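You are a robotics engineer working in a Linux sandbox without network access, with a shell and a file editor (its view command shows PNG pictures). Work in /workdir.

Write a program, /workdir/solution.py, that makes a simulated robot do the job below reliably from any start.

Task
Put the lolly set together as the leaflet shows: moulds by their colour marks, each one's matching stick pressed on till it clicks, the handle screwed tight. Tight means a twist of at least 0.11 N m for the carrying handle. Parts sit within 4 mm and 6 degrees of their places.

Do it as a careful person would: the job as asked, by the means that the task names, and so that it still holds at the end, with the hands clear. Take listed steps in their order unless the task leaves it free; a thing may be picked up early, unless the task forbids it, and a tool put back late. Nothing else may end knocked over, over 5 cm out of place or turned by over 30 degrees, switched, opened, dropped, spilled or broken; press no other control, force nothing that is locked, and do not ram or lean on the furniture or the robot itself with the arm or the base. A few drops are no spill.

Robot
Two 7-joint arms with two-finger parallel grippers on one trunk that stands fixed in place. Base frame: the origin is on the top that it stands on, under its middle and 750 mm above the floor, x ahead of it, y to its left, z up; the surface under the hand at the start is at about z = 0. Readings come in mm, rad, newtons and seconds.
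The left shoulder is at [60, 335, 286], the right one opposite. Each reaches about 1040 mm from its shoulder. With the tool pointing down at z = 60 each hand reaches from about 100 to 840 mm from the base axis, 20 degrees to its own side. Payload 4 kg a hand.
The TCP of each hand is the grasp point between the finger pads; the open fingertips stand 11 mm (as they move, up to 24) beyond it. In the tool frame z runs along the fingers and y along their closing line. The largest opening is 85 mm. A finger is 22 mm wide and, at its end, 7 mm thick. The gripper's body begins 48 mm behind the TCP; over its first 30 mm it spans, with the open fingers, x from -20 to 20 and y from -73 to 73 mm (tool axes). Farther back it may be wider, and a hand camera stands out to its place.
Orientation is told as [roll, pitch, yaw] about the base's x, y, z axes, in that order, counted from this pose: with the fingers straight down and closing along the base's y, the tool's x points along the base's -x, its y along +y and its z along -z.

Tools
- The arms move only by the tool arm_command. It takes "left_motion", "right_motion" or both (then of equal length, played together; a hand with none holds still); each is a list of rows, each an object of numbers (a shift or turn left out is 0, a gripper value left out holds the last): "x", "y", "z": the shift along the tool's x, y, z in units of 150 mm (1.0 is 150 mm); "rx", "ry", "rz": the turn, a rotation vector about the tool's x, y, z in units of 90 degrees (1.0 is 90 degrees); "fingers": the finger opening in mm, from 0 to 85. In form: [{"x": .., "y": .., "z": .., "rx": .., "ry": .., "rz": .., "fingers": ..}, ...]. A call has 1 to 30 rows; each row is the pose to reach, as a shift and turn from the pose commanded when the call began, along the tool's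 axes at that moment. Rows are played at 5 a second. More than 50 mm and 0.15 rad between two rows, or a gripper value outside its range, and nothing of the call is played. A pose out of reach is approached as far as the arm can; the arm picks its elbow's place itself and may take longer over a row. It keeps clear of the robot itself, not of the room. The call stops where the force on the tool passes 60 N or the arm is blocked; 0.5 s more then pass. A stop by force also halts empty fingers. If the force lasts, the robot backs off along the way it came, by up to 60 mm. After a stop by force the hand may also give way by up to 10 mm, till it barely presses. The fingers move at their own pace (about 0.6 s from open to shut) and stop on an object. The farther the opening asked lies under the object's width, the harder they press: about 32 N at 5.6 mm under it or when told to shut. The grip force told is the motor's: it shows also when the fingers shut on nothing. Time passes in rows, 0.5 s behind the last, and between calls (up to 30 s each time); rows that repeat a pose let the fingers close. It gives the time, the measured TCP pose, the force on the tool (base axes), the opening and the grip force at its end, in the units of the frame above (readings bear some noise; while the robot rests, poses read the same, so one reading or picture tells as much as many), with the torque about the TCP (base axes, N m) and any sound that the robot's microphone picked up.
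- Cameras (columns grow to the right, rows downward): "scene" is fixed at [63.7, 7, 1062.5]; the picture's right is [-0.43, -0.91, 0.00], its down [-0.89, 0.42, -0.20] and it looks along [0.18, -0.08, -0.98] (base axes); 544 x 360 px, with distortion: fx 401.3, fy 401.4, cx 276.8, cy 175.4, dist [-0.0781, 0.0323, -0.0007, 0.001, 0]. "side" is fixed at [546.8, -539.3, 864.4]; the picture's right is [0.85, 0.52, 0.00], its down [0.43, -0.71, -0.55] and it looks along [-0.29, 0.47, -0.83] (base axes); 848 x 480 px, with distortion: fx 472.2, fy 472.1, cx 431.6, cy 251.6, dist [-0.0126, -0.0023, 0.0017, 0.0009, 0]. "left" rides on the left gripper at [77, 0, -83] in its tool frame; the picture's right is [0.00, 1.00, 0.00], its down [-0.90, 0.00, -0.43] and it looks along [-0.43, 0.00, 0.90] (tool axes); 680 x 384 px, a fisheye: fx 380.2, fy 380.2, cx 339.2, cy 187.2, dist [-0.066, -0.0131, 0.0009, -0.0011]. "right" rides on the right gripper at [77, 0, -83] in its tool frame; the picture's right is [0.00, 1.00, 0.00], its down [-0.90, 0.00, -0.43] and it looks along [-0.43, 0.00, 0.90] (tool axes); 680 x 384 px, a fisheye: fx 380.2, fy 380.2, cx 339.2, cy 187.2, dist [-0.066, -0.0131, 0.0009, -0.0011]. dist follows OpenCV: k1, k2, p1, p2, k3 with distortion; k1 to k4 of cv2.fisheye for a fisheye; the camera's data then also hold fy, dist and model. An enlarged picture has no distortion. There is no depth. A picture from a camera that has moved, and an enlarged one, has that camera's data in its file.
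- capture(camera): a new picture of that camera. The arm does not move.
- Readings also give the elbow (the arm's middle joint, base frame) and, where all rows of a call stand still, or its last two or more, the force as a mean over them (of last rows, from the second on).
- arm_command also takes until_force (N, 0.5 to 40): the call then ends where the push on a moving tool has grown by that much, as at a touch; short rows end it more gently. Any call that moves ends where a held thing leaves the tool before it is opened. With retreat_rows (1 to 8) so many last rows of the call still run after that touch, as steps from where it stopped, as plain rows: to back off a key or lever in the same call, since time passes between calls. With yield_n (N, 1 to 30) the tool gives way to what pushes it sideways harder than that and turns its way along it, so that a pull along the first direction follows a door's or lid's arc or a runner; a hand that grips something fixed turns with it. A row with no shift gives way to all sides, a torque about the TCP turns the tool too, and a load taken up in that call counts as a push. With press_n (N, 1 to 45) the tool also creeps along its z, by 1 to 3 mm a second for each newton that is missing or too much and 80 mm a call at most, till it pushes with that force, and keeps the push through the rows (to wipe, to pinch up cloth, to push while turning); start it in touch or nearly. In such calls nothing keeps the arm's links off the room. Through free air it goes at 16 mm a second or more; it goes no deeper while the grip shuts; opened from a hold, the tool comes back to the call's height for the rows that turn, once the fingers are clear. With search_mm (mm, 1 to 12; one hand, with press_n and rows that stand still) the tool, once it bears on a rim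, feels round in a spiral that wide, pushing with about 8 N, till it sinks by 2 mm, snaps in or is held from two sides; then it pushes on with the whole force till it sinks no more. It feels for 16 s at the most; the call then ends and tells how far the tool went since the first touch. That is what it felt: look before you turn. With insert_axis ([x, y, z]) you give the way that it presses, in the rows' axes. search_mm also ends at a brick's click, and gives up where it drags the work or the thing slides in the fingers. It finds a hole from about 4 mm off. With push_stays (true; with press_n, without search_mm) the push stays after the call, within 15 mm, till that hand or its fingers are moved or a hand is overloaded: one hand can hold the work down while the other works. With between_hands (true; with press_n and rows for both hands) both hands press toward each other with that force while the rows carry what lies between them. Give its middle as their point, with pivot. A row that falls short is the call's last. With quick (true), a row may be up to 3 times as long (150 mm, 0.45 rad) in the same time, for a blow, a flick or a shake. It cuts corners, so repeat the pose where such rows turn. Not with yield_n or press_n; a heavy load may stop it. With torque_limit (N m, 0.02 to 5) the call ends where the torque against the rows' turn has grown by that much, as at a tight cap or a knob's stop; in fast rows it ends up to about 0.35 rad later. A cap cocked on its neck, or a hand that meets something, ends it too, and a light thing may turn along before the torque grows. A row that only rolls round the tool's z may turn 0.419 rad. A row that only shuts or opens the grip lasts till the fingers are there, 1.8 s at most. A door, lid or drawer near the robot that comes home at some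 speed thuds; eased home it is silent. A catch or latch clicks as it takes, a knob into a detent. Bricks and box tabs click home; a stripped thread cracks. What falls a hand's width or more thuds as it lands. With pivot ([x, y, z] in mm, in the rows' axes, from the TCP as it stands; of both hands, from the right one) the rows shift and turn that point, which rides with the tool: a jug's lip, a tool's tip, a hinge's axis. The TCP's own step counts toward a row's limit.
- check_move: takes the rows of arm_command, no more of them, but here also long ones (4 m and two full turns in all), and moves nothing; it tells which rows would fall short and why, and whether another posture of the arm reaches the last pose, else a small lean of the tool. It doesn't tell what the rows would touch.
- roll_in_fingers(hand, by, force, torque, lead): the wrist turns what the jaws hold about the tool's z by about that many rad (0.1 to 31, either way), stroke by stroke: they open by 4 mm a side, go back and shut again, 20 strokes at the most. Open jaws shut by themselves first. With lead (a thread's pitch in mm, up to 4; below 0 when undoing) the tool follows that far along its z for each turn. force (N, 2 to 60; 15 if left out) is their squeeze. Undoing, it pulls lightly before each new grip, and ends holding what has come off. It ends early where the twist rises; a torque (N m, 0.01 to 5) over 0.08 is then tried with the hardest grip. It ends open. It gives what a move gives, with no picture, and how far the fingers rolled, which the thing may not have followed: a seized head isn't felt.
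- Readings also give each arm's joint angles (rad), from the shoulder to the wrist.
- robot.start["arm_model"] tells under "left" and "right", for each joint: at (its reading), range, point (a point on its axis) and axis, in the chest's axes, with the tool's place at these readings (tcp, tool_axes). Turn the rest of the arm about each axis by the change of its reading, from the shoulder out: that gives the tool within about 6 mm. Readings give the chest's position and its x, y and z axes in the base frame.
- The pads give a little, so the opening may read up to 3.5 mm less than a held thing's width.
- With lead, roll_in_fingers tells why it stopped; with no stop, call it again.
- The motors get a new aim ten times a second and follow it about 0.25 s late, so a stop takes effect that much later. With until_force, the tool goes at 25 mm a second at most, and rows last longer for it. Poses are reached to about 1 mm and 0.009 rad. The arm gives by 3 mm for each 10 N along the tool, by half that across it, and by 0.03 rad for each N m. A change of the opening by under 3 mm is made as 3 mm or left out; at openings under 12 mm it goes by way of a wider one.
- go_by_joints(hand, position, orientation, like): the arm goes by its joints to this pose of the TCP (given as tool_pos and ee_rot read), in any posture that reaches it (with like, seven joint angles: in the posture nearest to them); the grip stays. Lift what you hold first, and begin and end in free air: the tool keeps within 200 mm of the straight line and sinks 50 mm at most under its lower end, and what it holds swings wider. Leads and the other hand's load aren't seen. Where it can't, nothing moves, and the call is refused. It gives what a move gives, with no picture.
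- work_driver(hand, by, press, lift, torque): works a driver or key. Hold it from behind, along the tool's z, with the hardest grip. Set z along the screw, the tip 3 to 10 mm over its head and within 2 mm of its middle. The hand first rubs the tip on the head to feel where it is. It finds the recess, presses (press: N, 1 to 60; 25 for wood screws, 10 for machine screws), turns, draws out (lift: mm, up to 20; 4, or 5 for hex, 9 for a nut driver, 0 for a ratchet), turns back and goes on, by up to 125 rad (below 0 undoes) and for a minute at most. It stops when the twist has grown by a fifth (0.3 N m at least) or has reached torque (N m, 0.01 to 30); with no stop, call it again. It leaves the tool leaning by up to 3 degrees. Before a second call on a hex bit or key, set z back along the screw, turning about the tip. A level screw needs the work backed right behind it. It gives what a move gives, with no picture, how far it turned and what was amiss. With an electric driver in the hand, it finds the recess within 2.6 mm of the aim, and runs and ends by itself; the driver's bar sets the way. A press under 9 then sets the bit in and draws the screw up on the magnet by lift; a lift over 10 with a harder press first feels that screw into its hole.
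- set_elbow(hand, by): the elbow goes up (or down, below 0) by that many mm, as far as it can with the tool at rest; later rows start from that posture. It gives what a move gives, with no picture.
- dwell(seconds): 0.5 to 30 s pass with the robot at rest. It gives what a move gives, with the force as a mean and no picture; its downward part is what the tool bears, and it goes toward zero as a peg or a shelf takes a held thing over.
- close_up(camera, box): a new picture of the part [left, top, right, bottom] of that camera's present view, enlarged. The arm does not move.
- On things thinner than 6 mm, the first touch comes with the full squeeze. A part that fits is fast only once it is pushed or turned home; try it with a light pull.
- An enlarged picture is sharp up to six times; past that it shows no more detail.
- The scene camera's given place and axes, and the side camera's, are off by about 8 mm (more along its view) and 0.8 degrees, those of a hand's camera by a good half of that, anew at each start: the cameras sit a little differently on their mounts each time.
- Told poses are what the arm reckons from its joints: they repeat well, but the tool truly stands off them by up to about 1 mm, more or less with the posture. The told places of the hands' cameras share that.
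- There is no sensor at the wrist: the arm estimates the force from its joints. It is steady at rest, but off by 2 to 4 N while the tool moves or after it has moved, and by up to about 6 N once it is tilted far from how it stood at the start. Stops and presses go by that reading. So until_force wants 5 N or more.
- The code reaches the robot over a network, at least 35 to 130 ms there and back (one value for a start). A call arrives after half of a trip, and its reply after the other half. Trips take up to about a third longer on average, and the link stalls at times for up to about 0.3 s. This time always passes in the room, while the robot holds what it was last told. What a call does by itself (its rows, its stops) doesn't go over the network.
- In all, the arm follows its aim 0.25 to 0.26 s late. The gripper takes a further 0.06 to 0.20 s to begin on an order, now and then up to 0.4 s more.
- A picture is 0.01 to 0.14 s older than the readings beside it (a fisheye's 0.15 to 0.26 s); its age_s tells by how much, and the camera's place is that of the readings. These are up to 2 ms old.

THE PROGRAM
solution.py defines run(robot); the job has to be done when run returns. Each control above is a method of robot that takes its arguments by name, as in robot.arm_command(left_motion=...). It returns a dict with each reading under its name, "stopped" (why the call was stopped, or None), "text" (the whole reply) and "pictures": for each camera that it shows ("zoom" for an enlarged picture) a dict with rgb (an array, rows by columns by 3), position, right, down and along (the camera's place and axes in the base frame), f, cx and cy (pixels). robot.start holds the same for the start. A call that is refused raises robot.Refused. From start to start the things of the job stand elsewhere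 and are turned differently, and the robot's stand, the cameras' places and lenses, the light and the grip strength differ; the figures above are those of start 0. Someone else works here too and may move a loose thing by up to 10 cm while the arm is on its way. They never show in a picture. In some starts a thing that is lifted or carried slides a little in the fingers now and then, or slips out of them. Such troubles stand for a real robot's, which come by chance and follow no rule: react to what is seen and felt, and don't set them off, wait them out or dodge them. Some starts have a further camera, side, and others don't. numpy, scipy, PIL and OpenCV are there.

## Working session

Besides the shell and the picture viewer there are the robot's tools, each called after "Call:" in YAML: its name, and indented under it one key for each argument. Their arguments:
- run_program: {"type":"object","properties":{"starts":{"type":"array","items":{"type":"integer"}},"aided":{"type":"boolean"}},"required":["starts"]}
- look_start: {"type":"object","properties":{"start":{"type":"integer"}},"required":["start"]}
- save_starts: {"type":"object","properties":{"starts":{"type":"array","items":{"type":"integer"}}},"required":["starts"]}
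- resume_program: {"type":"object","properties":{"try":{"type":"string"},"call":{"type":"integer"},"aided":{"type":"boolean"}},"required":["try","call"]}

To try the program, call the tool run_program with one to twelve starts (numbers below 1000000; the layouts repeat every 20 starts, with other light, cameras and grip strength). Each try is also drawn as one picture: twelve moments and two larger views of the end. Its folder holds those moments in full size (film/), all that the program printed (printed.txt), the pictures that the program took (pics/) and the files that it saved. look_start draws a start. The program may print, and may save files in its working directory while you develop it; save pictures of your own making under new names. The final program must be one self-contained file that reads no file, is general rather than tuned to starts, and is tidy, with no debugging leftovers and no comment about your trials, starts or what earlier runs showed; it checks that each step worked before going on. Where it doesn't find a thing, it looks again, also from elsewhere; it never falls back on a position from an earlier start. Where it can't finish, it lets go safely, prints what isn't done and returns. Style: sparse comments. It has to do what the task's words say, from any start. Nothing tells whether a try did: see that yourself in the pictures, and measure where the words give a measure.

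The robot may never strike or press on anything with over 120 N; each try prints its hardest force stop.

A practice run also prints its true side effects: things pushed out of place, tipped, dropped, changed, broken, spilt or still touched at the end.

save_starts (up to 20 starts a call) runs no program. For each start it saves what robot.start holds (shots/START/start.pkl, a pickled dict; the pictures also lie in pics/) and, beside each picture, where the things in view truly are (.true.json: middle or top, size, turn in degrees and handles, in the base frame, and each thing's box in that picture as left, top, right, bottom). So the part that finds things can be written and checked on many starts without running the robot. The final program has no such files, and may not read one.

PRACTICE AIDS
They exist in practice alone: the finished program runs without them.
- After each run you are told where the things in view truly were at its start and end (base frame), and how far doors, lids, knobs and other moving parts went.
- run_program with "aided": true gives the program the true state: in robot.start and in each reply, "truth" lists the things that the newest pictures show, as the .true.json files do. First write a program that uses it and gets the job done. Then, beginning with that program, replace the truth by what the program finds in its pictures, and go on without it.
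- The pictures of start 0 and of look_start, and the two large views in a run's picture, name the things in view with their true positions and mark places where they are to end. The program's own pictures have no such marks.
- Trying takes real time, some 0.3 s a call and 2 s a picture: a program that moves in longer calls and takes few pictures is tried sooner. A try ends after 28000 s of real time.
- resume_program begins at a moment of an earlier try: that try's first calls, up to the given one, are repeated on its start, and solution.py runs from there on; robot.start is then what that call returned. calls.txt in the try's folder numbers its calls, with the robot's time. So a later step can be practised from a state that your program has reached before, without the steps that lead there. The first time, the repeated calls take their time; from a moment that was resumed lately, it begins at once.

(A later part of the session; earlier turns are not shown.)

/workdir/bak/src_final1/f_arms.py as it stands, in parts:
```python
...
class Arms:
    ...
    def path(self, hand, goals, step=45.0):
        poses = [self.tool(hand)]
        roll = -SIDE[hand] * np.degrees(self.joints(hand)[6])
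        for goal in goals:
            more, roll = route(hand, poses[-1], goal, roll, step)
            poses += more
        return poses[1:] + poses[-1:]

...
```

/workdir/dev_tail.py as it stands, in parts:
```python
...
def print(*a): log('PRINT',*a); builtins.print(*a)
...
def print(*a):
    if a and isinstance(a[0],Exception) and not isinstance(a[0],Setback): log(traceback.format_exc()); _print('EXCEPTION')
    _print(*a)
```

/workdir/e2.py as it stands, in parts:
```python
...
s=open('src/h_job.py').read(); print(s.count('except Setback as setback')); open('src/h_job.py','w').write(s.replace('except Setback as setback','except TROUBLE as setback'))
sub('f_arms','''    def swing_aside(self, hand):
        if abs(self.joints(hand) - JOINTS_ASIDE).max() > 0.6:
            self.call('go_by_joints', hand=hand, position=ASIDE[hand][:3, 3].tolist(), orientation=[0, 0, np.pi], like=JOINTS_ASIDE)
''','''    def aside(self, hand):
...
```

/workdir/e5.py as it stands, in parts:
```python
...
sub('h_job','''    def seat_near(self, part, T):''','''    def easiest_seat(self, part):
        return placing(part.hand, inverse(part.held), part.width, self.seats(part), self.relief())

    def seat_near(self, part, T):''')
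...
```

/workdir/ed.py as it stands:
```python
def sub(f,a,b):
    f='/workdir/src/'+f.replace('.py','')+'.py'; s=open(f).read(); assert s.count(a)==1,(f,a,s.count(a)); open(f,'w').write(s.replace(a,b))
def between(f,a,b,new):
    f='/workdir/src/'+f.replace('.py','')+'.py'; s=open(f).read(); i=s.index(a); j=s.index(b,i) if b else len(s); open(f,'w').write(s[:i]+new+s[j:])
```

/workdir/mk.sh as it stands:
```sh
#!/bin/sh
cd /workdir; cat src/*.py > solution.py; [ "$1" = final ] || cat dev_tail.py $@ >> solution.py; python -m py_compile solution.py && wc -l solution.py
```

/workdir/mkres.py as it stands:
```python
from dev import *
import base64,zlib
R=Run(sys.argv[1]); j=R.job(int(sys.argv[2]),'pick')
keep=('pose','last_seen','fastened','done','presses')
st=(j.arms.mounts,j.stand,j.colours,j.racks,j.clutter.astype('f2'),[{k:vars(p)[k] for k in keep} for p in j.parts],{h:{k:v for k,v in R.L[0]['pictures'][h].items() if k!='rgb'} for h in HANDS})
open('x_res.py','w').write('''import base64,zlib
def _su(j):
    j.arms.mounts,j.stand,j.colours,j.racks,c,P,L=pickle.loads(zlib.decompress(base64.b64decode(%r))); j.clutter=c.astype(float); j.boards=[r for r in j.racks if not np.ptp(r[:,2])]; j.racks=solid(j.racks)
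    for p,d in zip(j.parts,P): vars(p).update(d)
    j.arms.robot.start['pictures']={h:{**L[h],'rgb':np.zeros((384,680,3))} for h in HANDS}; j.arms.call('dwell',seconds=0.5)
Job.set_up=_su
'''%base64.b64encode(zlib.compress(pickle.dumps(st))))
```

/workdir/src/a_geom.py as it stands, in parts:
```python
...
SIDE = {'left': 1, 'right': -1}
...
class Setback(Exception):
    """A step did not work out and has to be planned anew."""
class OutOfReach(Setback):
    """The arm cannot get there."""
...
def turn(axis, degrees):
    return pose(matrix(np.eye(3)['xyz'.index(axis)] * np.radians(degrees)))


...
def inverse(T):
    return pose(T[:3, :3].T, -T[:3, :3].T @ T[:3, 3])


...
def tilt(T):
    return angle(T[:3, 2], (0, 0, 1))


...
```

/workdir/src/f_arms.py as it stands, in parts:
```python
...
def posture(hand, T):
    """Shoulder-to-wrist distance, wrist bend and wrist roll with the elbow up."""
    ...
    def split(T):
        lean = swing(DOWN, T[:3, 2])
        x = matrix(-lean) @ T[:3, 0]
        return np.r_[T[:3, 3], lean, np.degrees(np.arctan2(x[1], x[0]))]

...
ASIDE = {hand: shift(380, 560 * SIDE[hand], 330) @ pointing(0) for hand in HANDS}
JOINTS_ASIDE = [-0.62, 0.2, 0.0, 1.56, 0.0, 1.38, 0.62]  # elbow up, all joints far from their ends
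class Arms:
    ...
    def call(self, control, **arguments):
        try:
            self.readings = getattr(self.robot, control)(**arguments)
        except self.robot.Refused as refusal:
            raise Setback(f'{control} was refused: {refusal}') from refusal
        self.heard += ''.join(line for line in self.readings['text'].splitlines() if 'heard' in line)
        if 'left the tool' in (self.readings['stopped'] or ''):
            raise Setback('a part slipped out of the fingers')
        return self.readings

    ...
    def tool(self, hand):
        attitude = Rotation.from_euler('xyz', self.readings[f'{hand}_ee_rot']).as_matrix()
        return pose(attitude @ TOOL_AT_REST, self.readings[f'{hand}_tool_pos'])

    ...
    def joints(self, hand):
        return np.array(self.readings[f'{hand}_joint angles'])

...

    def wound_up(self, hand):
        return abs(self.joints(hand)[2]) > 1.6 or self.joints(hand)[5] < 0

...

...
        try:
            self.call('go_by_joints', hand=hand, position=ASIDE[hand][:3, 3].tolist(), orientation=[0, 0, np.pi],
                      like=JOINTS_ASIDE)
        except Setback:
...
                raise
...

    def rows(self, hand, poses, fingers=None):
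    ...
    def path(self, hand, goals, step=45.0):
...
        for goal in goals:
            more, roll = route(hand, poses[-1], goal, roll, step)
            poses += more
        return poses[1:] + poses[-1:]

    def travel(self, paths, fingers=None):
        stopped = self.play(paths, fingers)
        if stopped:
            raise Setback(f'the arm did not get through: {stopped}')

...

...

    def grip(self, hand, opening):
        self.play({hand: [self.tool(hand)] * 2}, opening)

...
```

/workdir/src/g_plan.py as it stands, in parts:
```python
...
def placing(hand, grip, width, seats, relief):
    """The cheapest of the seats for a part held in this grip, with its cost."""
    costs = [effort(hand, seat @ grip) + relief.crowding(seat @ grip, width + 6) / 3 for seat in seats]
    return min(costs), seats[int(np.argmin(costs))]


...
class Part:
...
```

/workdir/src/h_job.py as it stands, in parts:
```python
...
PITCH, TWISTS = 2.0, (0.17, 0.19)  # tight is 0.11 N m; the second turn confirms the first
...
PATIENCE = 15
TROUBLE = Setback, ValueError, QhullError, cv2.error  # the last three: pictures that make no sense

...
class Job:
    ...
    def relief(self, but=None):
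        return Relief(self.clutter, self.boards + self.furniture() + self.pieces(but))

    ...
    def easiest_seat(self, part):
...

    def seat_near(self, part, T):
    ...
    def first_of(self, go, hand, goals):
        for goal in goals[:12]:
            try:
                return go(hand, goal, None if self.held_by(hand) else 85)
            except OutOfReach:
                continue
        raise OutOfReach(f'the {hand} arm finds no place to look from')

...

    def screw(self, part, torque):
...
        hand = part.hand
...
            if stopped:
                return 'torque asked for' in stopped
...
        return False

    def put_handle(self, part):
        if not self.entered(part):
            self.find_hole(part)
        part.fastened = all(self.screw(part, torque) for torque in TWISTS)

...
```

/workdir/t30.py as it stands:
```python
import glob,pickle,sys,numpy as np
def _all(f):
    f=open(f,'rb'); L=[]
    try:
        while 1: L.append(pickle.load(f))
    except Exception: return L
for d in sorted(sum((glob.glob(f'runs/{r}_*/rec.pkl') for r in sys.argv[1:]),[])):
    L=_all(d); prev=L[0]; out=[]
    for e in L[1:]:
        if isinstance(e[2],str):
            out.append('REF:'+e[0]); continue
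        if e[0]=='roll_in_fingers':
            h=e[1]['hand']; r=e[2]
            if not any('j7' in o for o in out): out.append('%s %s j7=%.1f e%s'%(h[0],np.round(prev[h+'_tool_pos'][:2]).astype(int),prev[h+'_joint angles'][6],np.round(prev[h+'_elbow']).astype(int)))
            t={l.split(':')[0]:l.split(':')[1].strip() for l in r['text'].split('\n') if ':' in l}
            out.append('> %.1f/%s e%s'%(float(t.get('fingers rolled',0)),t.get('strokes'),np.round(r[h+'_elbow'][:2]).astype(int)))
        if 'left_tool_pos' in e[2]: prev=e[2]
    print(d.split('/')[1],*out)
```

```bash
cd /workdir && sed -n 462,482p runs/024_start119/log.txt | cut -c1-170; python - <<'E'
from ed import *
sub('f_arms','''    def wound_up(self, hand):''','''    def roll(self, hand):
        return -SIDE[hand] * np.degrees(self.joints(hand)[6])

    def wound_up(self, hand):''')
sub('f_arms','''        poses = [self.tool(hand)]
        roll = -SIDE[hand] * np.degrees(self.joints(hand)[6])
''','''        poses, roll = [self.tool(hand)], self.roll(hand)
''')
sub('f_arms','''    def swing_aside(self, hand):
        self.call('go_by_joints', hand=hand, position=ASIDE[hand][:3, 3].tolist(), orientation=[0, 0, np.pi], like=JOINTS_ASIDE)
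''','''    def swing_aside(self, hand, tries=3):
        """The robot's search for a way is a matter of chance, so a refusal is worth another try."""
        try:
            self.call('go_by_joints', hand=hand, position=ASIDE[hand][:3, 3].tolist(), orientation=[0, 0, np.pi],
                      like=JOINTS_ASIDE)
        except Setback:
            if tries == 1 or self.readings['stopped']:
                raise
            self.swing_aside(hand, tries - 1)
''')
sub('f_arms','''    def grip(self, hand, opening):''','''    def roll_to(self, hand, roll):
        by = self.roll(hand) - roll
        angles = np.r_[np.linspace(0, by, int(abs(by) / 15) + 2)[1:], by]
        self.travel({hand: [self.tool(hand) @ turn('z', degrees) for degrees in angles]})

    def grip(self, hand, opening):''')
between('h_job','    def screw(self','    def put_handle','''    def screw(self, part, torque):
        """Turns in short strokes: at the end of the wrist's range the elbow would swing toward the camera mast."""
        hand = part.hand
        for _ in range(16):
            stroke = float(np.radians(np.clip(self.arms.roll(hand) + STROKE / 2, 45, STROKE)))
            stopped = self.arms.call('roll_in_fingers', hand=hand, by=stroke, lead=PITCH, torque=torque)['stopped']
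            if stopped:
                return 'torque asked for' in stopped
            self.arms.roll_to(hand, STROKE / 2)
        return False

''')
sub('h_job','''        return placing(part.hand, inverse(part.held), part.width, self.seats(part), self.relief())
''','''        grip, seats = inverse(part.held), self.seats(part)
        if part.kind == 'handle':  # the wrist needs room for the first stroke
            seats = sorted(seats, key=lambda seat: abs(posture(part.hand, seat @ grip)[2] - STROKE / 2))[:4]
        return placing(part.hand, grip, part.width, seats, self.relief())
''')
sub('h_job','PATIENCE = 15\n','STROKE = 160.0\nPATIENCE = 15\n')
E
python mkres.py 024_start119 318 && ./mk.sh x_res.py; sed -n 314,320p runs/024_start119/calls.txt; sed -n 376,384p runs/024_start119/log.txt | cut -c1-120
```

```text
   track_stand  True q0.90 [284.5 -20.4   0. ] yaw 4.7 tilt 0.0   
   find_in_seat  [285.2 -20.5  59.4] yaw 3.9 tilt 0.3 q0.35 None   
#408 t820 right=12 [287.8, -6.0, 309.0] F[-1, -1, 1] g85.3/0  
#409 t822 right=11 [337.1, -58.1, 310.1] F[0, -2, 2] g85.3/0  
#410 pic r
#412 t827 right=17 [279.5, -26.8, 358.4] F[0, -1, 0] g85.3/0  
#413 pic r
#415 t831 right=17 [231.8, 18.2, 310.3] F[0, 0, 2] g85.3/0  
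#416 pic r
   track_stand  True q0.87 [284.7 -20.1   0. ] yaw 4.7 tilt 0.0   
   find_in_seat  [322.3 -84.9  91.9] yaw 94.8 tilt 0.3 q0.83 [322.2 -85.2  86. ] yaw 94.7 tilt 0.0   
   find_in_seat  [317.  -17.2  93.2] yaw 94.6 tilt 0.5 q0.68 [316.6 -17.5  86. ] yaw 94.7 tilt 0.0   
   find_in_seat  [310.7  49.4  92.5] yaw 94.6 tilt 0.4 q0.88 [311.   50.3  86. ] yaw 94.7 tilt 0.0   
   find_in_seat  [257.7 -89.5  92.3] yaw 94.5 tilt 0.1 q0.84 [258.4 -90.5  86. ] yaw 94.7 tilt 0.0   
   find_in_seat  [252.1 -21.4  93.2] yaw 94.6 tilt 1.1 q0.66 [252.8 -22.7  86. ] yaw 94.7 tilt 0.0   
   find_in_seat  [246.8  45.4  93. ] yaw 94.8 tilt 1.1 q0.81 [247.2  45.   86. ] yaw 94.7 tilt 0.0   
   inspect   q0.81 [284.7 -20.1   0. ] yaw 4.7 tilt 0.0   
== handle
#418 t835 right=13 [285.6, -20.5, 309.5] F[0, -2, 2] g85.3/0  
#419 t838 right=13 [337.5, -58.3, 309.9] F[1, -2, 1] g85.3/0  
#420 pic r
1879 solution.py
314 533.9 s close_up
315 534.1 s check_move
316 538.0 s arm_command
317 538.1 s close_up
318 539.0 s check_move
319 543.4 s arm_command
320 547.4 s arm_command
   find_in_seat  [317.1 -17.6  93.1] yaw 94.1 tilt 0.2 q0.83 [316.7 -17.8  86. ] yaw 94.7 tilt 0.0   
   find_in_seat  [310.9  48.9  92.7] yaw 94.6 tilt 0.3 q0.90 [311.1  49.9  86. ] yaw 94.7 tilt 0.0   
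   find_in_seat  [257.9 -89.8  92.6] yaw 94.6 tilt 0.1 q0.82 [258.5 -90.9  86. ] yaw 94.7 tilt 0.0   
   find_in_seat  [252.3 -21.9  93.3] yaw 94.8 tilt 1.1 q0.90 [252.9 -23.1  86. ] yaw 94.7 tilt 0.0   
   find_in_seat  [247.1  44.9  93.1] yaw 94.9 tilt 1.0 q0.85 [247.3  44.7  86. ] yaw 94.7 tilt 0.0   
   inspect   q0.85 [284.8 -20.5   0. ] yaw 4.7 tilt 0.0   
== handle
   grip 5.8 right w12+26 lean34 z84 final0
#319 t543 right=17 [320.2, -56.8, 265.5] F[0, -2, -1] g38.0/0  
```

```bash
cd /workdir && python - <<'E'
from ed import *
sub('f_arms','''        """The robot's search for a way is a matter of chance, so a refusal is worth another try."""
''','')
sub('f_arms','''        except Setback:
            if tries == 1 or self.readings['stopped']:
''','''        except OutOfReach:
            if tries == 1:
''')
sub('f_arms',"raise Setback(f'{control} was refused","raise OutOfReach(f'{control} was refused")
E
cat > x_rh.py <<'E'
_pen=Part.penalty
def _p(s,hand,T): return _pen(s,hand,T)+(8 if s.kind=='handle' and s.pose is not None and hand==('right' if tilt(s.pose)>20 else 'left') else 0)
Part.penalty=_p
E
./mk.sh x_res.py x_rh.py
```

```text
1881 solution.py
```

Call:
resume_program:
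  try: "024_start119"
  call: 317
  aided: true

```text
start 119: the program ran to its end; ended at 769 s after 85 calls; force stops 0; side effects: none; picture: runs/037_start119/film.png
truly, at the start (base frame, mm): lolly stand middle [285.0, -21.0, 35.0], turned -85.0 degrees; red lolly mould middle [313.0, -332.0, 53.0], turned -89.0 degrees; orange lolly mould middle [314.0, -410.0, 53.0], turned -89.0 degrees; yellow lolly mould middle [406.0, 398.0, 53.0], turned -172.0 degrees; green lolly mould middle [340.0, 193.0, 43.0], turned -159.0 degrees; blue lolly mould middle [303.0, -193.0, 43.0], turned 179.0 degrees; purple lolly mould middle [316.0, 332.0, 53.0], turned -81.0 degrees; red lolly stick middle [235.0, 247.0, 75.0], turned -81.0 degrees; orange lolly stick middle [224.0, 318.0, 75.0], turned -81.0 degrees; yellow lolly stick middle [220.0, -333.0, 75.0], turned -89.0 degrees; green lolly stick middle [220.0, -405.0, 75.0], turned -89.0 degrees; blue lolly stick middle [213.0, 389.0, 75.0], turned -81.0 degrees; purple lolly stick middle [219.0, -261.0, 75.0], turned -89.0 degrees; carrying handle middle [397.0, -103.0, 11.0], turned 113.0 degrees; lid middle [550.0, 290.0, 201.0], turned -78.0 degrees; lolly leaflet middle [579.0, -14.0, 133.0], turned -90.0 degrees
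truly, at the end (base frame, mm): lolly stand middle [285.0, -21.0, 35.0], turned -85.0 degrees; red lolly mould middle [311.0, 49.0, 51.0], turned -85.0 degrees; orange lolly mould middle [317.0, -17.0, 51.0], turned 95.0 degrees; yellow lolly mould middle [322.0, -85.0, 51.0], turned 94.0 degrees; green lolly mould middle [247.0, 44.0, 51.0], turned 94.0 degrees; blue lolly mould middle [252.0, -22.0, 51.0], turned -86.0 degrees; purple lolly mould middle [258.0, -91.0, 51.0], turned -85.0 degrees; red lolly stick middle [311.0, 49.0, 86.0], turned -85.0 degrees; orange lolly stick middle [317.0, -18.0, 86.0], turned -86.0 degrees; yellow lolly stick middle [322.0, -86.0, 86.0], turned -86.0 degrees; green lolly stick middle [247.0, 45.0, 86.0], turned 94.0 degrees; blue lolly stick middle [252.0, -22.0, 86.0], turned 94.0 degrees; purple lolly stick middle [258.0, -90.0, 86.0], turned -86.0 degrees; carrying handle middle [285.0, -21.0, 122.0], turned -22.0 degrees; lid middle [550.0, 290.0, 201.0], turned -78.0 degrees; almond drink carton middle [550.0, 290.0, 102.0], turned -78.0 degrees
The lolly set is put together.
```

```bash
cd /workdir && r=$(ls runs | tail -1); ./lg $r '== handle' 110 | grep -v find_in_seat | tail -62 | cut -c1-170; python t30.py ${r%%_*}
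```

```text
#11 t562 left_=9 [406.2, -127.9, 109.7] F[0, 0, -1] g11.6/22 
#12 CHECK every row is in reach
#13 t566 left_=16 [410.7, -109.7, 214.8] F[-1, 0, 0] g11.6/22 
#14 CHECK every row is in reach
#15 t571 right=20 [406.6, -299.1, 293.9] F[0, -2, 0] g85.3/0 
#18 CHECK every row is in reach
#19 t576 right=20 [380.3, -449.2, 330.8] F[0, -2, 1] g85.3/0 
 show q0.96 [ 390. -110.4 184.9] yaw 178.7 tilt 70.4 d[-0.2 0.3 1.2] r[-0.2 -0.2 0.1] TRUE [390, -110, 185] yaw -180 tilt 71 
#20 CHECK every row is in reach
#21 t583 left_=16 [410.6, -106.2, 209.4] F[0, 2, 0] g11.6/22 
#22 t585 left_=4 until=10 [410.2, -106, 182.5] F[0, 0, 1] g11.6/22 
#23 CHECK every row is in reach
#24 t591 right=21 [410.1, -255.2, 261.1] F[0, -1, 0] g52.5/0 
#25 t592 right=5 [410.4, -184.9, 211.8] F[0, -1, 0] g52.5/0 
#27 t593 right=2 [408.4, -179.3, 207.6] F[0, -1, 1] g52.5/0 
#28 t596 right=10 until=7 [410.2, -149.1, 187.1] F[1, -1, 0] g52.5/0 
#29 t598 right=2 [410.2, -149.1, 187.3] F[0, 0, 1] g30.7/22 
#30 t599 left_=2 [410.3, -106, 182.4] F[0, 0, 0] g33.6/0 
#31 t602 left_=10 [410.3, 2.5, 290] F[0, -1, 0] g33.6/0 
#33 t606 left_=16 [379.8, 399.5, 331.8] F[-1, 0, 1] g33.6/0 
#35 t611 right=22 [409.6, -170.7, 246.2] F[1, 0, 0] g30.7/22 
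#37 t616 left_=20 [410, 18.2, 297.6] F[-1, 2, -1] g84.7/0 
#41 t621 left_=20 [379.3, 399.9, 329] F[0, 0, 0] g84.7/0 
 show q0.95 [ 409.7 -170.4 179.2] yaw 179.8 tilt 0.9 d[-1.4 -0.1 0.6] r[ 0.1 0.5 -0. ] TRUE [410, -170, 180] yaw 180 tilt 0 
#43 t624 right=12 [349.3, -98.6, 281.4] F[1, -2, 3] g30.7/21 
#44 t627 right=12 [284.5, -20.4, 282.4] F[1, -1, 1] g30.7/22 
 look_in_hand True q0.96 [284.6 -20.5 215.2] yaw -25.4 tilt 0.1 d[0.8 0.1 0.1] r[ 0. -0.2 0. ] TRUE [284, -21, 216] yaw -25 tilt 0 
 track_stand True q0.99 [285. -20.5 0. ] yaw 4.7 tilt 0 TRUE [285, -21, 35] yaw -85 tilt 0 
#47 t629 right=2 [284.7, -20.6, 281.2] F[1, 0, 1] g30.7/22 
#48 t633 right=13 until=8 [284.5, -11.6, 211.4] F[1, -2, 1] g30.7/22 
#49 t635 right=9 until=6 [284.2, -11.1, 198.2] F[1, -1, 2] g30.7/22 STOP 6: touch 
#50 t637 right=6 [284.8, -20.4, 202.9] F[1, 0, 1] g30.7/22 
#51 t639 right=8 until=6 [285.5, -20.9, 194.4] F[2, -1, 1] g30.7/22 STOP 8: touch 
#52 t648 hand=right by=2.792526803190927 lead=2 torqu=0.17 [283.7, -20.1, 193.2] F[1, -2, 1] g46.1/0 fingers rolled: 2.793|strokes: 2
#53 t650 right=11 [283.8, -20.6, 193] F[2, -1, 0] g46.1/0 
#54 t659 hand=right by=2.1922634015954636 lead=2 torqu=0.17 [285, -20.9, 193] F[-1, 0, 1] g47.6/0 fingers rolled: 2.199|strokes: 2
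#55 t661 right=10 [285.1, -20.7, 193.2] F[-1, 0, 2] g47.6/0 
#56 t670 hand=right by=2.2742634015954635 lead=2 torqu=0.17 [284.4, -20.6, 192.6] F[2, -2, 3] g47.3/0 fingers rolled: 2.269|strokes: 2
#57 t672 right=10 [284.6, -20.5, 192.5] F[1, 0, 0] g47.3/0 
#58 t681 hand=right by=2.3352634015954634 lead=2 torqu=0.17 [284.9, -20.6, 191.7] F[3, -3, 1] g47.6/0 fingers rolled: 2.339|strokes: 2
#59 t684 right=10 [285.3, -20.9, 191.9] F[1, -2, 2] g47.6/0 
#60 t692 hand=right by=2.283263401595464 lead=2 torqu=0.17 [284.5, -20.8, 191.2] F[2, -2, 1] g46.1/0 fingers rolled: 2.286|strokes: 2
#61 t694 right=10 [284.4, -20.1, 191.3] F[1, -1, 1] g46.1/0 
#62 t703 hand=right by=2.3162634015954637 lead=2 torqu=0.17 [285.6, -20.2, 190.5] F[0, 0, 1] g47.6/0 fingers rolled: 2.321|strokes: 2
#63 t706 right=10 [285.2, -20.4, 190.3] F[2, 0, -1] g47.6/0 
#64 t714 hand=right by=2.3282634015954633 lead=2 torqu=0.17 [284.7, -20.7, 190.1] F[0, 0, 2] g47.3/0 fingers rolled: 2.321|strokes: 2
#65 t717 right=10 [285.2, -20.6, 190.3] F[1, -1, 0] g47.3/0 
#66 t733 hand=right by=2.2762634015954637 lead=2 torqu=0.17 [285.1, -20.3, 189.9] F[0, -1, 0] g47.3/0 STOP the twist at the wrist rose to the torque asked for fingers rol
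#67 t745 hand=right by=1.3612634015954634 lead=2 torqu=0.19 [285.2, -20.2, 189.9] F[0, 0, 1] g47.3/0 STOP the twist at the wrist rose to the torque asked for fingers roll
#68 t746 right=2 [285, -20.1, 189.9] F[1, 0, 1] g47.3/0 
#69 t748 right=6 [285.1, -20.5, 250.4] F[2, -1, 1] g47.3/0 
 track_stand True q0.93 [284.2 -20.5 0. ] yaw 4.7 tilt 0 TRUE [285, -21, 35] yaw -85 tilt 0 
#72 t752 right=16 [337.8, -58.2, 309.6] F[0, 0, 1] g85.3/0 
#75 t757 right=17 [279.2, -27.5, 358.6] F[2, 1, 2] g85.3/0 
#78 t761 right=17 [231.1, 17.7, 309.1] F[1, -1, 2] g85.3/0 
 track_stand True q0.85 [284.8 -20.4 0. ] yaw 4.7 tilt 0 TRUE [285, -21, 35] yaw -85 tilt 0 
 inspect q0.94 [284.8 -20.4 0. ] yaw 4.7 tilt 0 TRUE [285, -21, 35] yaw -85 tilt 0 
#81 t766 right=21 [379, -400.1, 332.1] F[0, 1, 1] g85.3/0 
#83 t768 left_=3 [380, 399.8, 329.8] F[0, 0, 0] g84.7/0 
#85 t769 right=3 [379.6, -399.3, 329.9] F[0, 1, 1] g85.3/0 
PRINT The lolly set is put together.
cpu 9.056489143
037_start119 r [286 -21] j7=1.6 e[ 175 -254  684] > 2.8/2 e[ 139 -230] > 2.2/2 e[ 173 -253] > 2.3/2 e[ 178 -255] > 2.3/2 e[ 175 -253] > 2.3/2 e[ 179 -255] > 2.3/2 e[ 177 -252] > 2.3/2 e[ 175 -251] > 1.6/3 e[ 231 -279] > 0.0/2 e[ 227 -277]
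```

```bash
cd /workdir; grep -n roll runs/037_start119/calls.txt | tail -3; cat > solution.py <<'E'
def run(robot):
    for by in [1.15]+[0.1]*8+[0.8,0.8]:
        r=robot.roll_in_fingers(hand='right',by=by,lead=2,torque=0.17)
        t=[x for x in robot.capture(camera='right')['truth'] if 'handle' in x['name'] or 'stand' in x['name']]
        print(by,[l for l in r['text'].split('\n') if 'rolled' in l],r['stopped'],[(x['yaw'],x['centre'][2]) for x in t])
E
```

```text
381:381 714.1 s roll_in_fingers
383:383 733.2 s roll_in_fingers
384:384 745.1 s roll_in_fingers
```

Call:
resume_program:
  try: "037_start119"
  call: 382
  aided: true

```text
start 119: the program ran to its end; ended at 788 s after 22 calls; force stops 0; side effects: none; picture: runs/038_start119/film.png
truly, at the start (base frame, mm): lolly stand middle [285.0, -21.0, 35.0], turned -85.0 degrees; red lolly mould middle [313.0, -332.0, 53.0], turned -89.0 degrees; orange lolly mould middle [314.0, -410.0, 53.0], turned -89.0 degrees; yellow lolly mould middle [406.0, 398.0, 53.0], turned -172.0 degrees; green lolly mould middle [340.0, 193.0, 43.0], turned -159.0 degrees; blue lolly mould middle [303.0, -193.0, 43.0], turned 179.0 degrees; purple lolly mould middle [316.0, 332.0, 53.0], turned -81.0 degrees; red lolly stick middle [235.0, 247.0, 75.0], turned -81.0 degrees; orange lolly stick middle [224.0, 318.0, 75.0], turned -81.0 degrees; yellow lolly stick middle [220.0, -333.0, 75.0], turned -89.0 degrees; green lolly stick middle [220.0, -405.0, 75.0], turned -89.0 degrees; blue lolly stick middle [213.0, 389.0, 75.0], turned -81.0 degrees; purple lolly stick middle [219.0, -261.0, 75.0], turned -89.0 degrees; carrying handle middle [397.0, -103.0, 11.0], turned 113.0 degrees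; lid middle [550.0, 290.0, 201.0], turned -78.0 degrees; lolly leaflet middle [579.0, -14.0, 133.0], turned -90.0 degrees
truly, at the end (base frame, mm): lolly stand middle [285.0, -21.0, 35.0], turned -85.0 degrees; red lolly mould middle [311.0, 49.0, 51.0], turned -85.0 degrees; orange lolly mould middle [317.0, -17.0, 51.0], turned 95.0 degrees; yellow lolly mould middle [322.0, -85.0, 51.0], turned 94.0 degrees; green lolly mould middle [247.0, 44.0, 51.0], turned 94.0 degrees; blue lolly mould middle [252.0, -22.0, 51.0], turned -86.0 degrees; purple lolly mould middle [258.0, -91.0, 51.0], turned -85.0 degrees; red lolly stick middle [311.0, 49.0, 86.0], turned -85.0 degrees; orange lolly stick middle [317.0, -18.0, 86.0], turned -86.0 degrees; yellow lolly stick middle [322.0, -86.0, 86.0], turned -86.0 degrees; green lolly stick middle [247.0, 45.0, 86.0], turned 94.0 degrees; blue lolly stick middle [252.0, -22.0, 86.0], turned 94.0 degrees; purple lolly stick middle [258.0, -90.0, 86.0], turned -86.0 degrees; carrying handle middle [285.0, -21.0, 122.0], turned -22.0 degrees; lid middle [550.0, 290.0, 201.0], turned -78.0 degrees; lolly leaflet middle [579.0, -14.0, 133.0], turned -90.0 degrees
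1.15 ['fingers rolled: 1.152'] None [(-85.0, 35.0), (42.0, 122.0)]
0.1 ['fingers rolled: 0.105'] None [(-85.0, 35.0), (37.0, 122.0)]
0.1 ['fingers rolled: 0.105'] None [(-85.0, 35.0), (31.0, 122.0)]
0.1 ['fingers rolled: 0.105'] None [(-85.0, 35.0), (25.0, 122.0)]
0.1 ['fingers rolled: 0.105'] None [(-85.0, 35.0), (20.0, 122.0)]
0.1 ['fingers rolled: 0.105'] None [(-85.0, 35.0), (14.0, 122.0)]
0.1 ['fingers rolled: 0.105'] None [(-85.0, 35.0), (8.0, 122.0)]
0.1 ['fingers rolled: 0.105'] None [(-85.0, 35.0), (2.0, 122.0)]
0.1 ['fingers rolled: 0.105'] None [(-85.0, 35.0), (-3.0, 122.0)]
0.8 ['fingers rolled: 0.017'] the twist at the wrist rose to the torque asked for [(-85.0, 35.0), (-19.0, 122.0)]
0.8 ['fingers rolled: 0.017'] the twist at the wrist rose to the torque asked for [(-85.0, 35.0), (-22.0, 122.0)]
```

```bash
cd /workdir; ./mk.sh x_rh.py
```

```text
1875 solution.py
```

Call:
run_program:
  starts: [331,72,73,64,66,77]
  aided: true

```text
start 331: the program ran to its end; ended at 911 s after 464 calls; force stops 0; side effects: none; picture: runs/039_start331/film.png
truly, at the start (base frame, mm): lolly stand middle [274.0, -71.0, 35.0], turned -100.0 degrees; red lolly mould middle [313.0, -365.0, 53.0], turned -90.0 degrees; orange lolly mould middle [342.0, -481.0, 53.0], turned 0.0 degrees; yellow lolly mould middle [398.0, 453.0, 18.0], turned -165.0 degrees; green lolly mould middle [368.0, 249.0, 53.0], turned -154.0 degrees; blue lolly mould middle [339.0, -186.0, 20.0], turned 76.0 degrees; purple lolly mould middle [317.0, 271.0, 53.0], turned -87.0 degrees; red lolly stick middle [227.0, 195.0, 75.0], turned -87.0 degrees; orange lolly stick middle [224.0, 267.0, 75.0], turned -87.0 degrees; yellow lolly stick middle [220.0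, -365.0, 75.0], turned -90.0 degrees; green lolly stick middle [220.0, -437.0, 75.0], turned -90.0 degrees; blue lolly stick middle [221.0, 339.0, 75.0], turned -87.0 degrees; purple lolly stick middle [220.0, -293.0, 75.0], turned -90.0 degrees; carrying handle middle [433.0, -219.0, 16.0], turned 53.0 degrees; lid middle [550.0, 240.0, 201.0], turned -78.0 degrees; almond drink carton middle [550.0, 240.0, 102.0], turned -78.0 degrees
truly, at the end (base frame, mm): lolly stand middle [274.0, -71.0, 35.0], turned -100.0 degrees; red lolly mould middle [318.0, -9.0, 51.0], turned 79.0 degrees; orange lolly mould middle [306.0, -78.0, 51.0], turned 80.0 degrees; yellow lolly mould middle [294.0, -144.0, 51.0], turned 80.0 degrees; green lolly mould middle [255.0, 1.0, 51.0], turned 79.0 degrees; blue lolly mould middle [243.0, -65.0, 51.0], turned 80.0 degrees; purple lolly mould middle [231.0, -133.0, 51.0], turned 80.0 degrees; red lolly stick middle [318.0, -10.0, 86.0], turned 80.0 degrees; orange lolly stick middle [306.0, -78.0, 86.0], turned 80.0 degrees; yellow lolly stick middle [294.0, -144.0, 86.0], turned 80.0 degrees; green lolly stick middle [255.0, 0.0, 86.0], turned 80.0 degrees; blue lolly stick middle [243.0, -66.0, 86.0], turned -100.0 degrees; purple lolly stick middle [231.0, -132.0, 86.0], turned -100.0 degrees; carrying handle middle [274.0, -71.0, 122.0], turned -7.0 degrees; lid middle [550.0, 240.0, 201.0], turned -78.0 degrees; lid middle [600.0, 380.0, 109.0], turned -82.0 degrees
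The lolly set is put together.

start 72: the program ran to its end; ended at 1046 s after 545 calls; force stops 0; side effects: none; picture: runs/039_start72/film.png
truly, at the start (base frame, mm): lolly stand middle [287.0, 5.0, 35.0], turned -74.0 degrees; red lolly mould middle [309.0, -320.0, 53.0], turned -87.0 degrees; orange lolly mould middle [353.0, -371.0, 53.0], turned 178.0 degrees; yellow lolly mould middle [430.0, 350.0, 53.0], turned -174.0 degrees; green lolly mould middle [303.0, 188.0, 53.0], turned -126.0 degrees; blue lolly mould middle [346.0, -168.0, 43.0], turned 140.0 degrees; purple lolly mould middle [322.0, 309.0, 53.0], turned -91.0 degrees; red lolly stick middle [228.0, 239.0, 75.0], turned -91.0 degrees; orange lolly stick middle [229.0, 311.0, 75.0], turned -91.0 degrees; yellow lolly stick middle [216.0, -325.0, 75.0], turned -87.0 degrees; green lolly stick middle [220.0, -397.0, 75.0], turned -87.0 degrees; blue lolly stick middle [230.0, 383.0, 75.0], turned -91.0 degrees; purple lolly stick middle [213.0, -253.0, 75.0], turned -87.0 degrees; carrying handle middle [457.0, -163.0, 11.0], turned -5.0 degrees; lid middle [550.0, 290.0, 201.0], turned -78.0 degrees; almond drink carton middle [550.0, 290.0, 102.0], turned -78.0 degrees
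truly, at the end (base frame, mm): lolly stand middle [287.0, 5.0, 35.0], turned -74.0 degrees; red lolly mould middle [299.0, 78.0, 51.0], turned 105.0 degrees; orange lolly mould middle [318.0, 13.0, 51.0], turned -74.0 degrees; yellow lolly mould middle [336.0, -51.0, 51.0], turned 106.0 degrees; green lolly mould middle [238.0, 61.0, 51.0], turned -74.0 degrees; blue lolly mould middle [257.0, -3.0, 51.0], turned -75.0 degrees; purple lolly mould middle [275.0, -70.0, 51.0], turned -74.0 degrees; red lolly stick middle [299.0, 79.0, 86.0], turned -75.0 degrees; orange lolly stick middle [318.0, 13.0, 86.0], turned -74.0 degrees; yellow lolly stick middle [336.0, -52.0, 86.0], turned -75.0 degrees; green lolly stick middle [238.0, 60.0, 86.0], turned 106.0 degrees; blue lolly stick middle [257.0, -3.0, 87.0], turned 106.0 degrees; purple lolly stick middle [275.0, -70.0, 86.0], turned 106.0 degrees; carrying handle middle [287.0, 5.0, 122.0], turned -99.0 degrees; lid middle [550.0, 290.0, 201.0], turned -78.0 degrees; almond drink carton middle [550.0, 290.0, 102.0], turned -78.0 degrees
a part slipped out of the fingers
a part slipped out of the fingers
The lolly set is put together.

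start 73: the program ran to its end; ended at 870 s after 470 calls; force stops 0; side effects: none; picture: runs/039_start73/film.png
truly, at the start (base frame, mm): lolly stand middle [285.0, -19.0, 35.0], turned -89.0 degrees; red lolly mould middle [307.0, -330.0, 53.0], turned -84.0 degrees; orange lolly mould middle [345.0, -417.0, 53.0], turned 109.0 degrees; yellow lolly mould middle [282.0, 352.0, 53.0], turned 92.0 degrees; green lolly mould middle [266.0, 139.0, 11.0], turned 2.0 degrees; blue lolly mould middle [337.0, -226.0, 53.0], turned -174.0 degrees; purple lolly mould middle [320.0, 305.0, 53.0], turned -93.0 degrees; red lolly stick middle [223.0, 238.0, 75.0], turned -93.0 degrees; orange lolly stick middle [227.0, 310.0, 75.0], turned -93.0 degrees; yellow lolly stick middle [215.0, -340.0, 75.0], turned -84.0 degrees; green lolly stick middle [222.0, -411.0, 75.0], turned -84.0 degrees; blue lolly stick middle [231.0, 382.0, 75.0], turned -93.0 degrees; purple lolly stick middle [207.0, -268.0, 75.0], turned -84.0 degrees; carrying handle middle [421.0, -111.0, 11.0], turned 129.0 degrees; lid middle [550.0, 290.0, 201.0], turned -78.0 degrees; lolly leaflet middle [580.0, 0.0, 133.0], turned -90.0 degrees
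truly, at the end (base frame, mm): lolly stand middle [285.0, -19.0, 35.0], turned -89.0 degrees; red lolly mould middle [316.0, 49.0, 51.0], turned -89.0 degrees; orange lolly mould middle [318.0, -18.0, 51.0], turned -89.0 degrees; yellow lolly mould middle [317.0, -86.0, 51.0], turned 90.0 degrees; green lolly mould middle [252.0, 48.0, 51.0], turned 91.0 degrees; blue lolly mould middle [253.0, -19.0, 51.0], turned -90.0 degrees; purple lolly mould middle [254.0, -87.0, 51.0], turned 91.0 degrees; red lolly stick middle [316.0, 49.0, 86.0], turned -89.0 degrees; orange lolly stick middle [318.0, -19.0, 86.0], turned -90.0 degrees; yellow lolly stick middle [317.0, -86.0, 86.0], turned -90.0 degrees; green lolly stick middle [252.0, 48.0, 86.0], turned 91.0 degrees; blue lolly stick middle [253.0, -20.0, 86.0], turned 91.0 degrees; purple lolly stick middle [254.0, -87.0, 86.0], turned -89.0 degrees; carrying handle middle [285.0, -19.0, 122.0], turned -57.0 degrees; lid middle [550.0, 290.0, 201.0], turned -78.0 degrees; almond drink carton middle [550.0, 290.0, 102.0], turned -78.0 degrees
The lolly set is put together.

start 64: the program ran to its end; ended at 769 s after 403 calls; force stops 0; side effects: none; picture: runs/039_start64/film.png
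truly, at the start (base frame, mm): lolly stand middle [287.0, -58.0, 35.0], turned -89.0 degrees; red lolly mould middle [307.0, -376.0, 53.0], turned -87.0 degrees; orange lolly mould middle [331.0, -443.0, 53.0], turned -96.0 degrees; yellow lolly mould middle [380.0, 410.0, 43.0], turned -11.0 degrees; green lolly mould middle [332.0, 151.0, 53.0], turned 45.0 degrees; blue lolly mould middle [343.0, -314.0, 53.0], turned 122.0 degrees; purple lolly mould middle [322.0, 250.0, 53.0], turned -92.0 degrees; red lolly stick middle [226.0, 182.0, 75.0], turned -92.0 degrees; orange lolly stick middle [229.0, 254.0, 75.0], turned -92.0 degrees; yellow lolly stick middle [214.0, -381.0, 75.0], turned -87.0 degrees; green lolly stick middle [218.0, -453.0, 75.0], turned -87.0 degrees; blue lolly stick middle [231.0, 326.0, 75.0], turned -92.0 degrees; purple lolly stick middle [210.0, -309.0, 75.0], turned -87.0 degrees; carrying handle middle [415.0, -157.0, 11.0], turned 61.0 degrees; lid middle [550.0, 240.0, 201.0], turned -78.0 degrees; almond drink carton middle [550.0, 240.0, 102.0], turned -78.0 degrees
truly, at the end (base frame, mm): lolly stand middle [287.0, -58.0, 35.0], turned -89.0 degrees; red lolly mould middle [318.0, 12.0, 51.0], turned 91.0 degrees; orange lolly mould middle [319.0, -57.0, 51.0], turned 91.0 degrees; yellow lolly mould middle [321.0, -125.0, 51.0], turned -89.0 degrees; green lolly mould middle [254.0, 9.0, 51.0], turned 91.0 degrees; blue lolly mould middle [255.0, -59.0, 51.0], turned -89.0 degrees; purple lolly mould middle [257.0, -126.0, 51.0], turned -89.0 degrees; red lolly stick middle [318.0, 11.0, 86.0], turned -89.0 degrees; orange lolly stick middle [319.0, -58.0, 86.0], turned -89.0 degrees; yellow lolly stick middle [321.0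, -124.0, 86.0], turned -88.0 degrees; green lolly stick middle [253.0, 9.0, 86.0], turned 92.0 degrees; blue lolly stick middle [255.0, -59.0, 86.0], turned -89.0 degrees; purple lolly stick middle [257.0, -126.0, 86.0], turned -88.0 degrees; carrying handle middle [287.0, -58.0, 122.0], turned -56.0 degrees; lid middle [550.0, 240.0, 201.0], turned -78.0 degrees; lid middle [600.0, 380.0, 109.0], turned -82.0 degrees
The lolly set is put together.

start 66: the program ran to its end; ended at 849 s after 439 calls; force stops 0; side effects: none; picture: runs/039_start66/film.png
truly, at the start (base frame, mm): lolly stand middle [286.0, -116.0, 35.0], turned -76.0 degrees; red lolly mould middle [316.0, -428.0, 53.0], turned -90.0 degrees; orange lolly mould middle [284.0, -613.0, 14.0], turned 173.0 degrees; yellow lolly mould middle [319.0, 340.0, 53.0], turned -136.0 degrees; green lolly mould middle [273.0, 72.0, 43.0], turned -62.0 degrees; blue lolly mould middle [340.0, -364.0, 53.0], turned 102.0 degrees; purple lolly mould middle [325.0, 223.0, 53.0], turned -91.0 degrees; red lolly stick middle [230.0, 153.0, 75.0], turned -91.0 degrees; orange lolly stick middle [232.0, 225.0, 75.0], turned -91.0 degrees; yellow lolly stick middle [223.0, -427.0, 75.0], turned -90.0 degrees; green lolly stick middle [222.0, -499.0, 75.0], turned -90.0 degrees; blue lolly stick middle [233.0, 297.0, 75.0], turned -91.0 degrees; purple lolly stick middle [223.0, -355.0, 75.0], turned -90.0 degrees; carrying handle middle [538.0, -402.0, 11.0], turned -65.0 degrees; lid middle [550.0, 190.0, 201.0], turned -78.0 degrees; drying board middle [308.0, -428.0, 38.0], turned -90.0 degrees
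truly, at the end (base frame, mm): lolly stand middle [286.0, -116.0, 35.0], turned -76.0 degrees; red lolly mould middle [302.0, -42.0, 51.0], turned 103.0 degrees; orange lolly mould middle [317.0, -109.0, 51.0], turned -77.0 degrees; yellow lolly mould middle [334.0, -175.0, 51.0], turned 104.0 degrees; green lolly mould middle [239.0, -57.0, 51.0], turned -76.0 degrees; blue lolly mould middle [255.0, -123.0, 51.0], turned -77.0 degrees; purple lolly mould middle [272.0, -190.0, 51.0], turned -77.0 degrees; red lolly stick middle [302.0, -43.0, 86.0], turned -77.0 degrees; orange lolly stick middle [317.0, -109.0, 86.0], turned -76.0 degrees; yellow lolly stick middle [334.0, -175.0, 86.0], turned -76.0 degrees; green lolly stick middle [239.0, -57.0, 86.0], turned 103.0 degrees; blue lolly stick middle [255.0, -123.0, 86.0], turned -76.0 degrees; purple lolly stick middle [272.0, -191.0, 86.0], turned 104.0 degrees; carrying handle middle [286.0, -116.0, 122.0], turned 48.0 degrees; lid middle [550.0, 190.0, 201.0], turned -78.0 degrees; lid middle [600.0, 330.0, 109.0], turned -82.0 degrees
The lolly set is put together.

start 77: the program ran to its end; ended at 1107 s after 612 calls; force stops 0; side effects: none; picture: runs/039_start77/film.png
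truly, at the start (base frame, mm): lolly stand middle [275.0, 78.0, 35.0], turned -83.0 degrees; red lolly mould middle [308.0, -221.0, 53.0], turned -92.0 degrees; orange lolly mould middle [366.0, -320.0, 53.0], turned -166.0 degrees; yellow lolly mould middle [426.0, 498.0, 53.0], turned 105.0 degrees; green lolly mould middle [402.0, 314.0, 53.0], turned 119.0 degrees; blue lolly mould middle [337.0, -107.0, 53.0], turned -169.0 degrees; purple lolly mould middle [315.0, 401.0, 53.0], turned -102.0 degrees; red lolly stick middle [209.0, 349.0, 75.0], turned -102.0 degrees; orange lolly stick middle [224.0, 420.0, 75.0], turned -102.0 degrees; yellow lolly stick middle [215.0, -217.0, 75.0], turned -92.0 degrees; green lolly stick middle [212.0, -289.0, 75.0], turned -92.0 degrees; blue lolly stick middle [239.0, 490.0, 75.0], turned -102.0 degrees; purple lolly stick middle [218.0, -145.0, 75.0], turned -92.0 degrees; carrying handle middle [477.0, -195.0, 16.0], turned -27.0 degrees; lid middle [550.0, 390.0, 201.0], turned -78.0 degrees; almond drink carton middle [550.0, 390.0, 102.0], turned -78.0 degrees
truly, at the end (base frame, mm): lolly stand middle [275.0, 78.0, 35.0], turned -83.0 degrees; red lolly mould middle [298.0, 150.0, 51.0], turned -84.0 degrees; orange lolly mould middle [306.0, 81.0, 51.0], turned 97.0 degrees; yellow lolly mould middle [314.0, 14.0, 51.0], turned -84.0 degrees; green lolly mould middle [235.0, 142.0, 51.0], turned 97.0 degrees; blue lolly mould middle [243.0, 74.0, 51.0], turned -84.0 degrees; purple lolly mould middle [250.0, 7.0, 51.0], turned 97.0 degrees; red lolly stick middle [298.0, 151.0, 86.0], turned -83.0 degrees; orange lolly stick middle [306.0, 81.0, 86.0], turned 96.0 degrees; yellow lolly stick middle [314.0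, 14.0, 86.0], turned -83.0 degrees; green lolly stick middle [235.0, 142.0, 86.0], turned -84.0 degrees; blue lolly stick middle [243.0, 74.0, 86.0], turned 96.0 degrees; purple lolly stick middle [250.0, 7.0, 86.0], turned -83.0 degrees; carrying handle middle [275.0, 78.0, 122.0], turned 127.0 degrees; lid middle [550.0, 390.0, 201.0], turned -78.0 degrees; almond drink carton middle [550.0, 390.0, 102.0], turned -78.0 degrees
a part slipped out of the fingers
a part slipped out of the fingers
a part slipped out of the fingers
The lolly set is put together.
```

```bash
cd /workdir && r=$(ls runs | tail -1); python t30.py ${r%%_*} | cut -c1-330; ./mk.sh final
```

```text
039_start331 r [273 -71] j7=2.1 e[ 113 -260  697] > 2.8/2 e[ 114 -259] > 2.3/2 e[ 144 -281] > 2.3/2 e[ 156 -289] > 2.3/2 e[ 158 -290] > 2.2/2 e[ 161 -291] > 2.3/2 e[ 157 -288] > 2.3/2 e[ 160 -289] > 2.2/2 e[ 160 -291] > 0.0/2 e[ 270 -342] > 0.0/2 e[ 261 -339]
039_start64 r [288 -58] j7=1.3 e[ 124 -248  694] > 2.7/2 e[ 118 -241] > 2.1/2 e[ 170 -281] > 2.2/2 e[ 175 -283] > 2.3/2 e[ 169 -278] > 2.3/2 e[ 169 -280] > 2.3/2 e[ 167 -277] > 2.3/2 e[ 172 -281] > 2.3/2 e[ 168 -278] > 0.2/2 e[ 269 -334] > 0.0/2 e[ 262 -331]
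039_start66 l [ 287 -116] j7=-1.4 e[ 45  59 607] > 2.8/2 e[184 147] > 2.4/2 e[207 156] > 2.5/2 e[229 165] > 2.4/2 e[219 160] > 2.4/2 e[222 161] > 2.4/2 e[219 160] > 2.5/2 e[231 163] > 1.3/3 e[171 139] > 0.0/2 e[175 141]
039_start72 r [283   6] j7=1.6 e[ 202 -249  674] > 2.8/2 e[ 150 -220] > 2.2/2 e[ 178 -237] > 2.4/2 e[ 169 -231] > 2.4/2 e[ 173 -235] > 2.4/2 e[ 171 -232] > 2.4/2 e[ 174 -233] > 2.4/2 e[ 171 -232] > 1.5/3 e[ 230 -259] > 0.0/2 e[ 226 -255]
039_start73 r [285 -18] j7=1.0 e[ 184 -257  681] > 2.4/2 e[ 144 -232] > 2.1/2 e[ 184 -254] > 2.3/2 e[ 180 -253] > 2.3/2 e[ 176 -251] > 2.3/2 e[ 182 -253] > 2.3/2 e[ 179 -250] > 2.3/2 e[ 176 -249] > 2.3/2 e[ 182 -251] > 0.2/2 e[ 275 -296] > 0.0/2 e[ 267 -293]
039_start77 r [275  78] j7=1.0 e[ 188 -185  660] > 2.4/2 e[ 140 -161] > 2.3/2 e[ 181 -181] > 2.4/2 e[ 173 -178] > 2.4/2 e[ 171 -176] > 2.5/2 e[ 171 -176] > 2.5/2 e[ 170 -175] > 2.4/2 e[ 170 -176] > 1.5/3 e[ 220 -197] > 0.0/2 e[ 215 -195]
1796 solution.py
```

```bash
cd /workdir && cp solution.py bak/solution_final2.py; cat > solution.py <<'E'
def run(robot):
    def show(n,r): print(n,r['right_joint angles'],r['right_elbow'],r['right_tool_pos'],r['right_ee_rot'],r['stopped'],'OOR' if 'out of reach' in r['text'] else '')
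    up=[{'z':-0.1*k} for k in range(1,7)]
    def check(): 
        t=robot.check_move(right_motion=up)['text']; print('   ',t[:260]); return 'fall short' not in t
    show('roll',robot.roll_in_fingers(hand='right',by=31,lead=2,torque=0.17))
    for k in range(8):
        if not check(): break
        show('turn',robot.arm_command(right_motion=[{'rz':0.1*i} for i in range(1,4)]))
    show('lift',robot.arm_command(right_motion=up))
    r=robot.set_elbow(hand='right',by=200); show('elbow',r); print(r['text'].split('chest axes')[1][60:])
    check()
    show('lift',robot.arm_command(right_motion=up))
    r=robot.set_elbow(hand='left',by=200); print(r['left_joint angles'],r['left_elbow'],r['stopped'],r['text'].split('chest axes')[1][60:])
E
```

```text
(no output)
```

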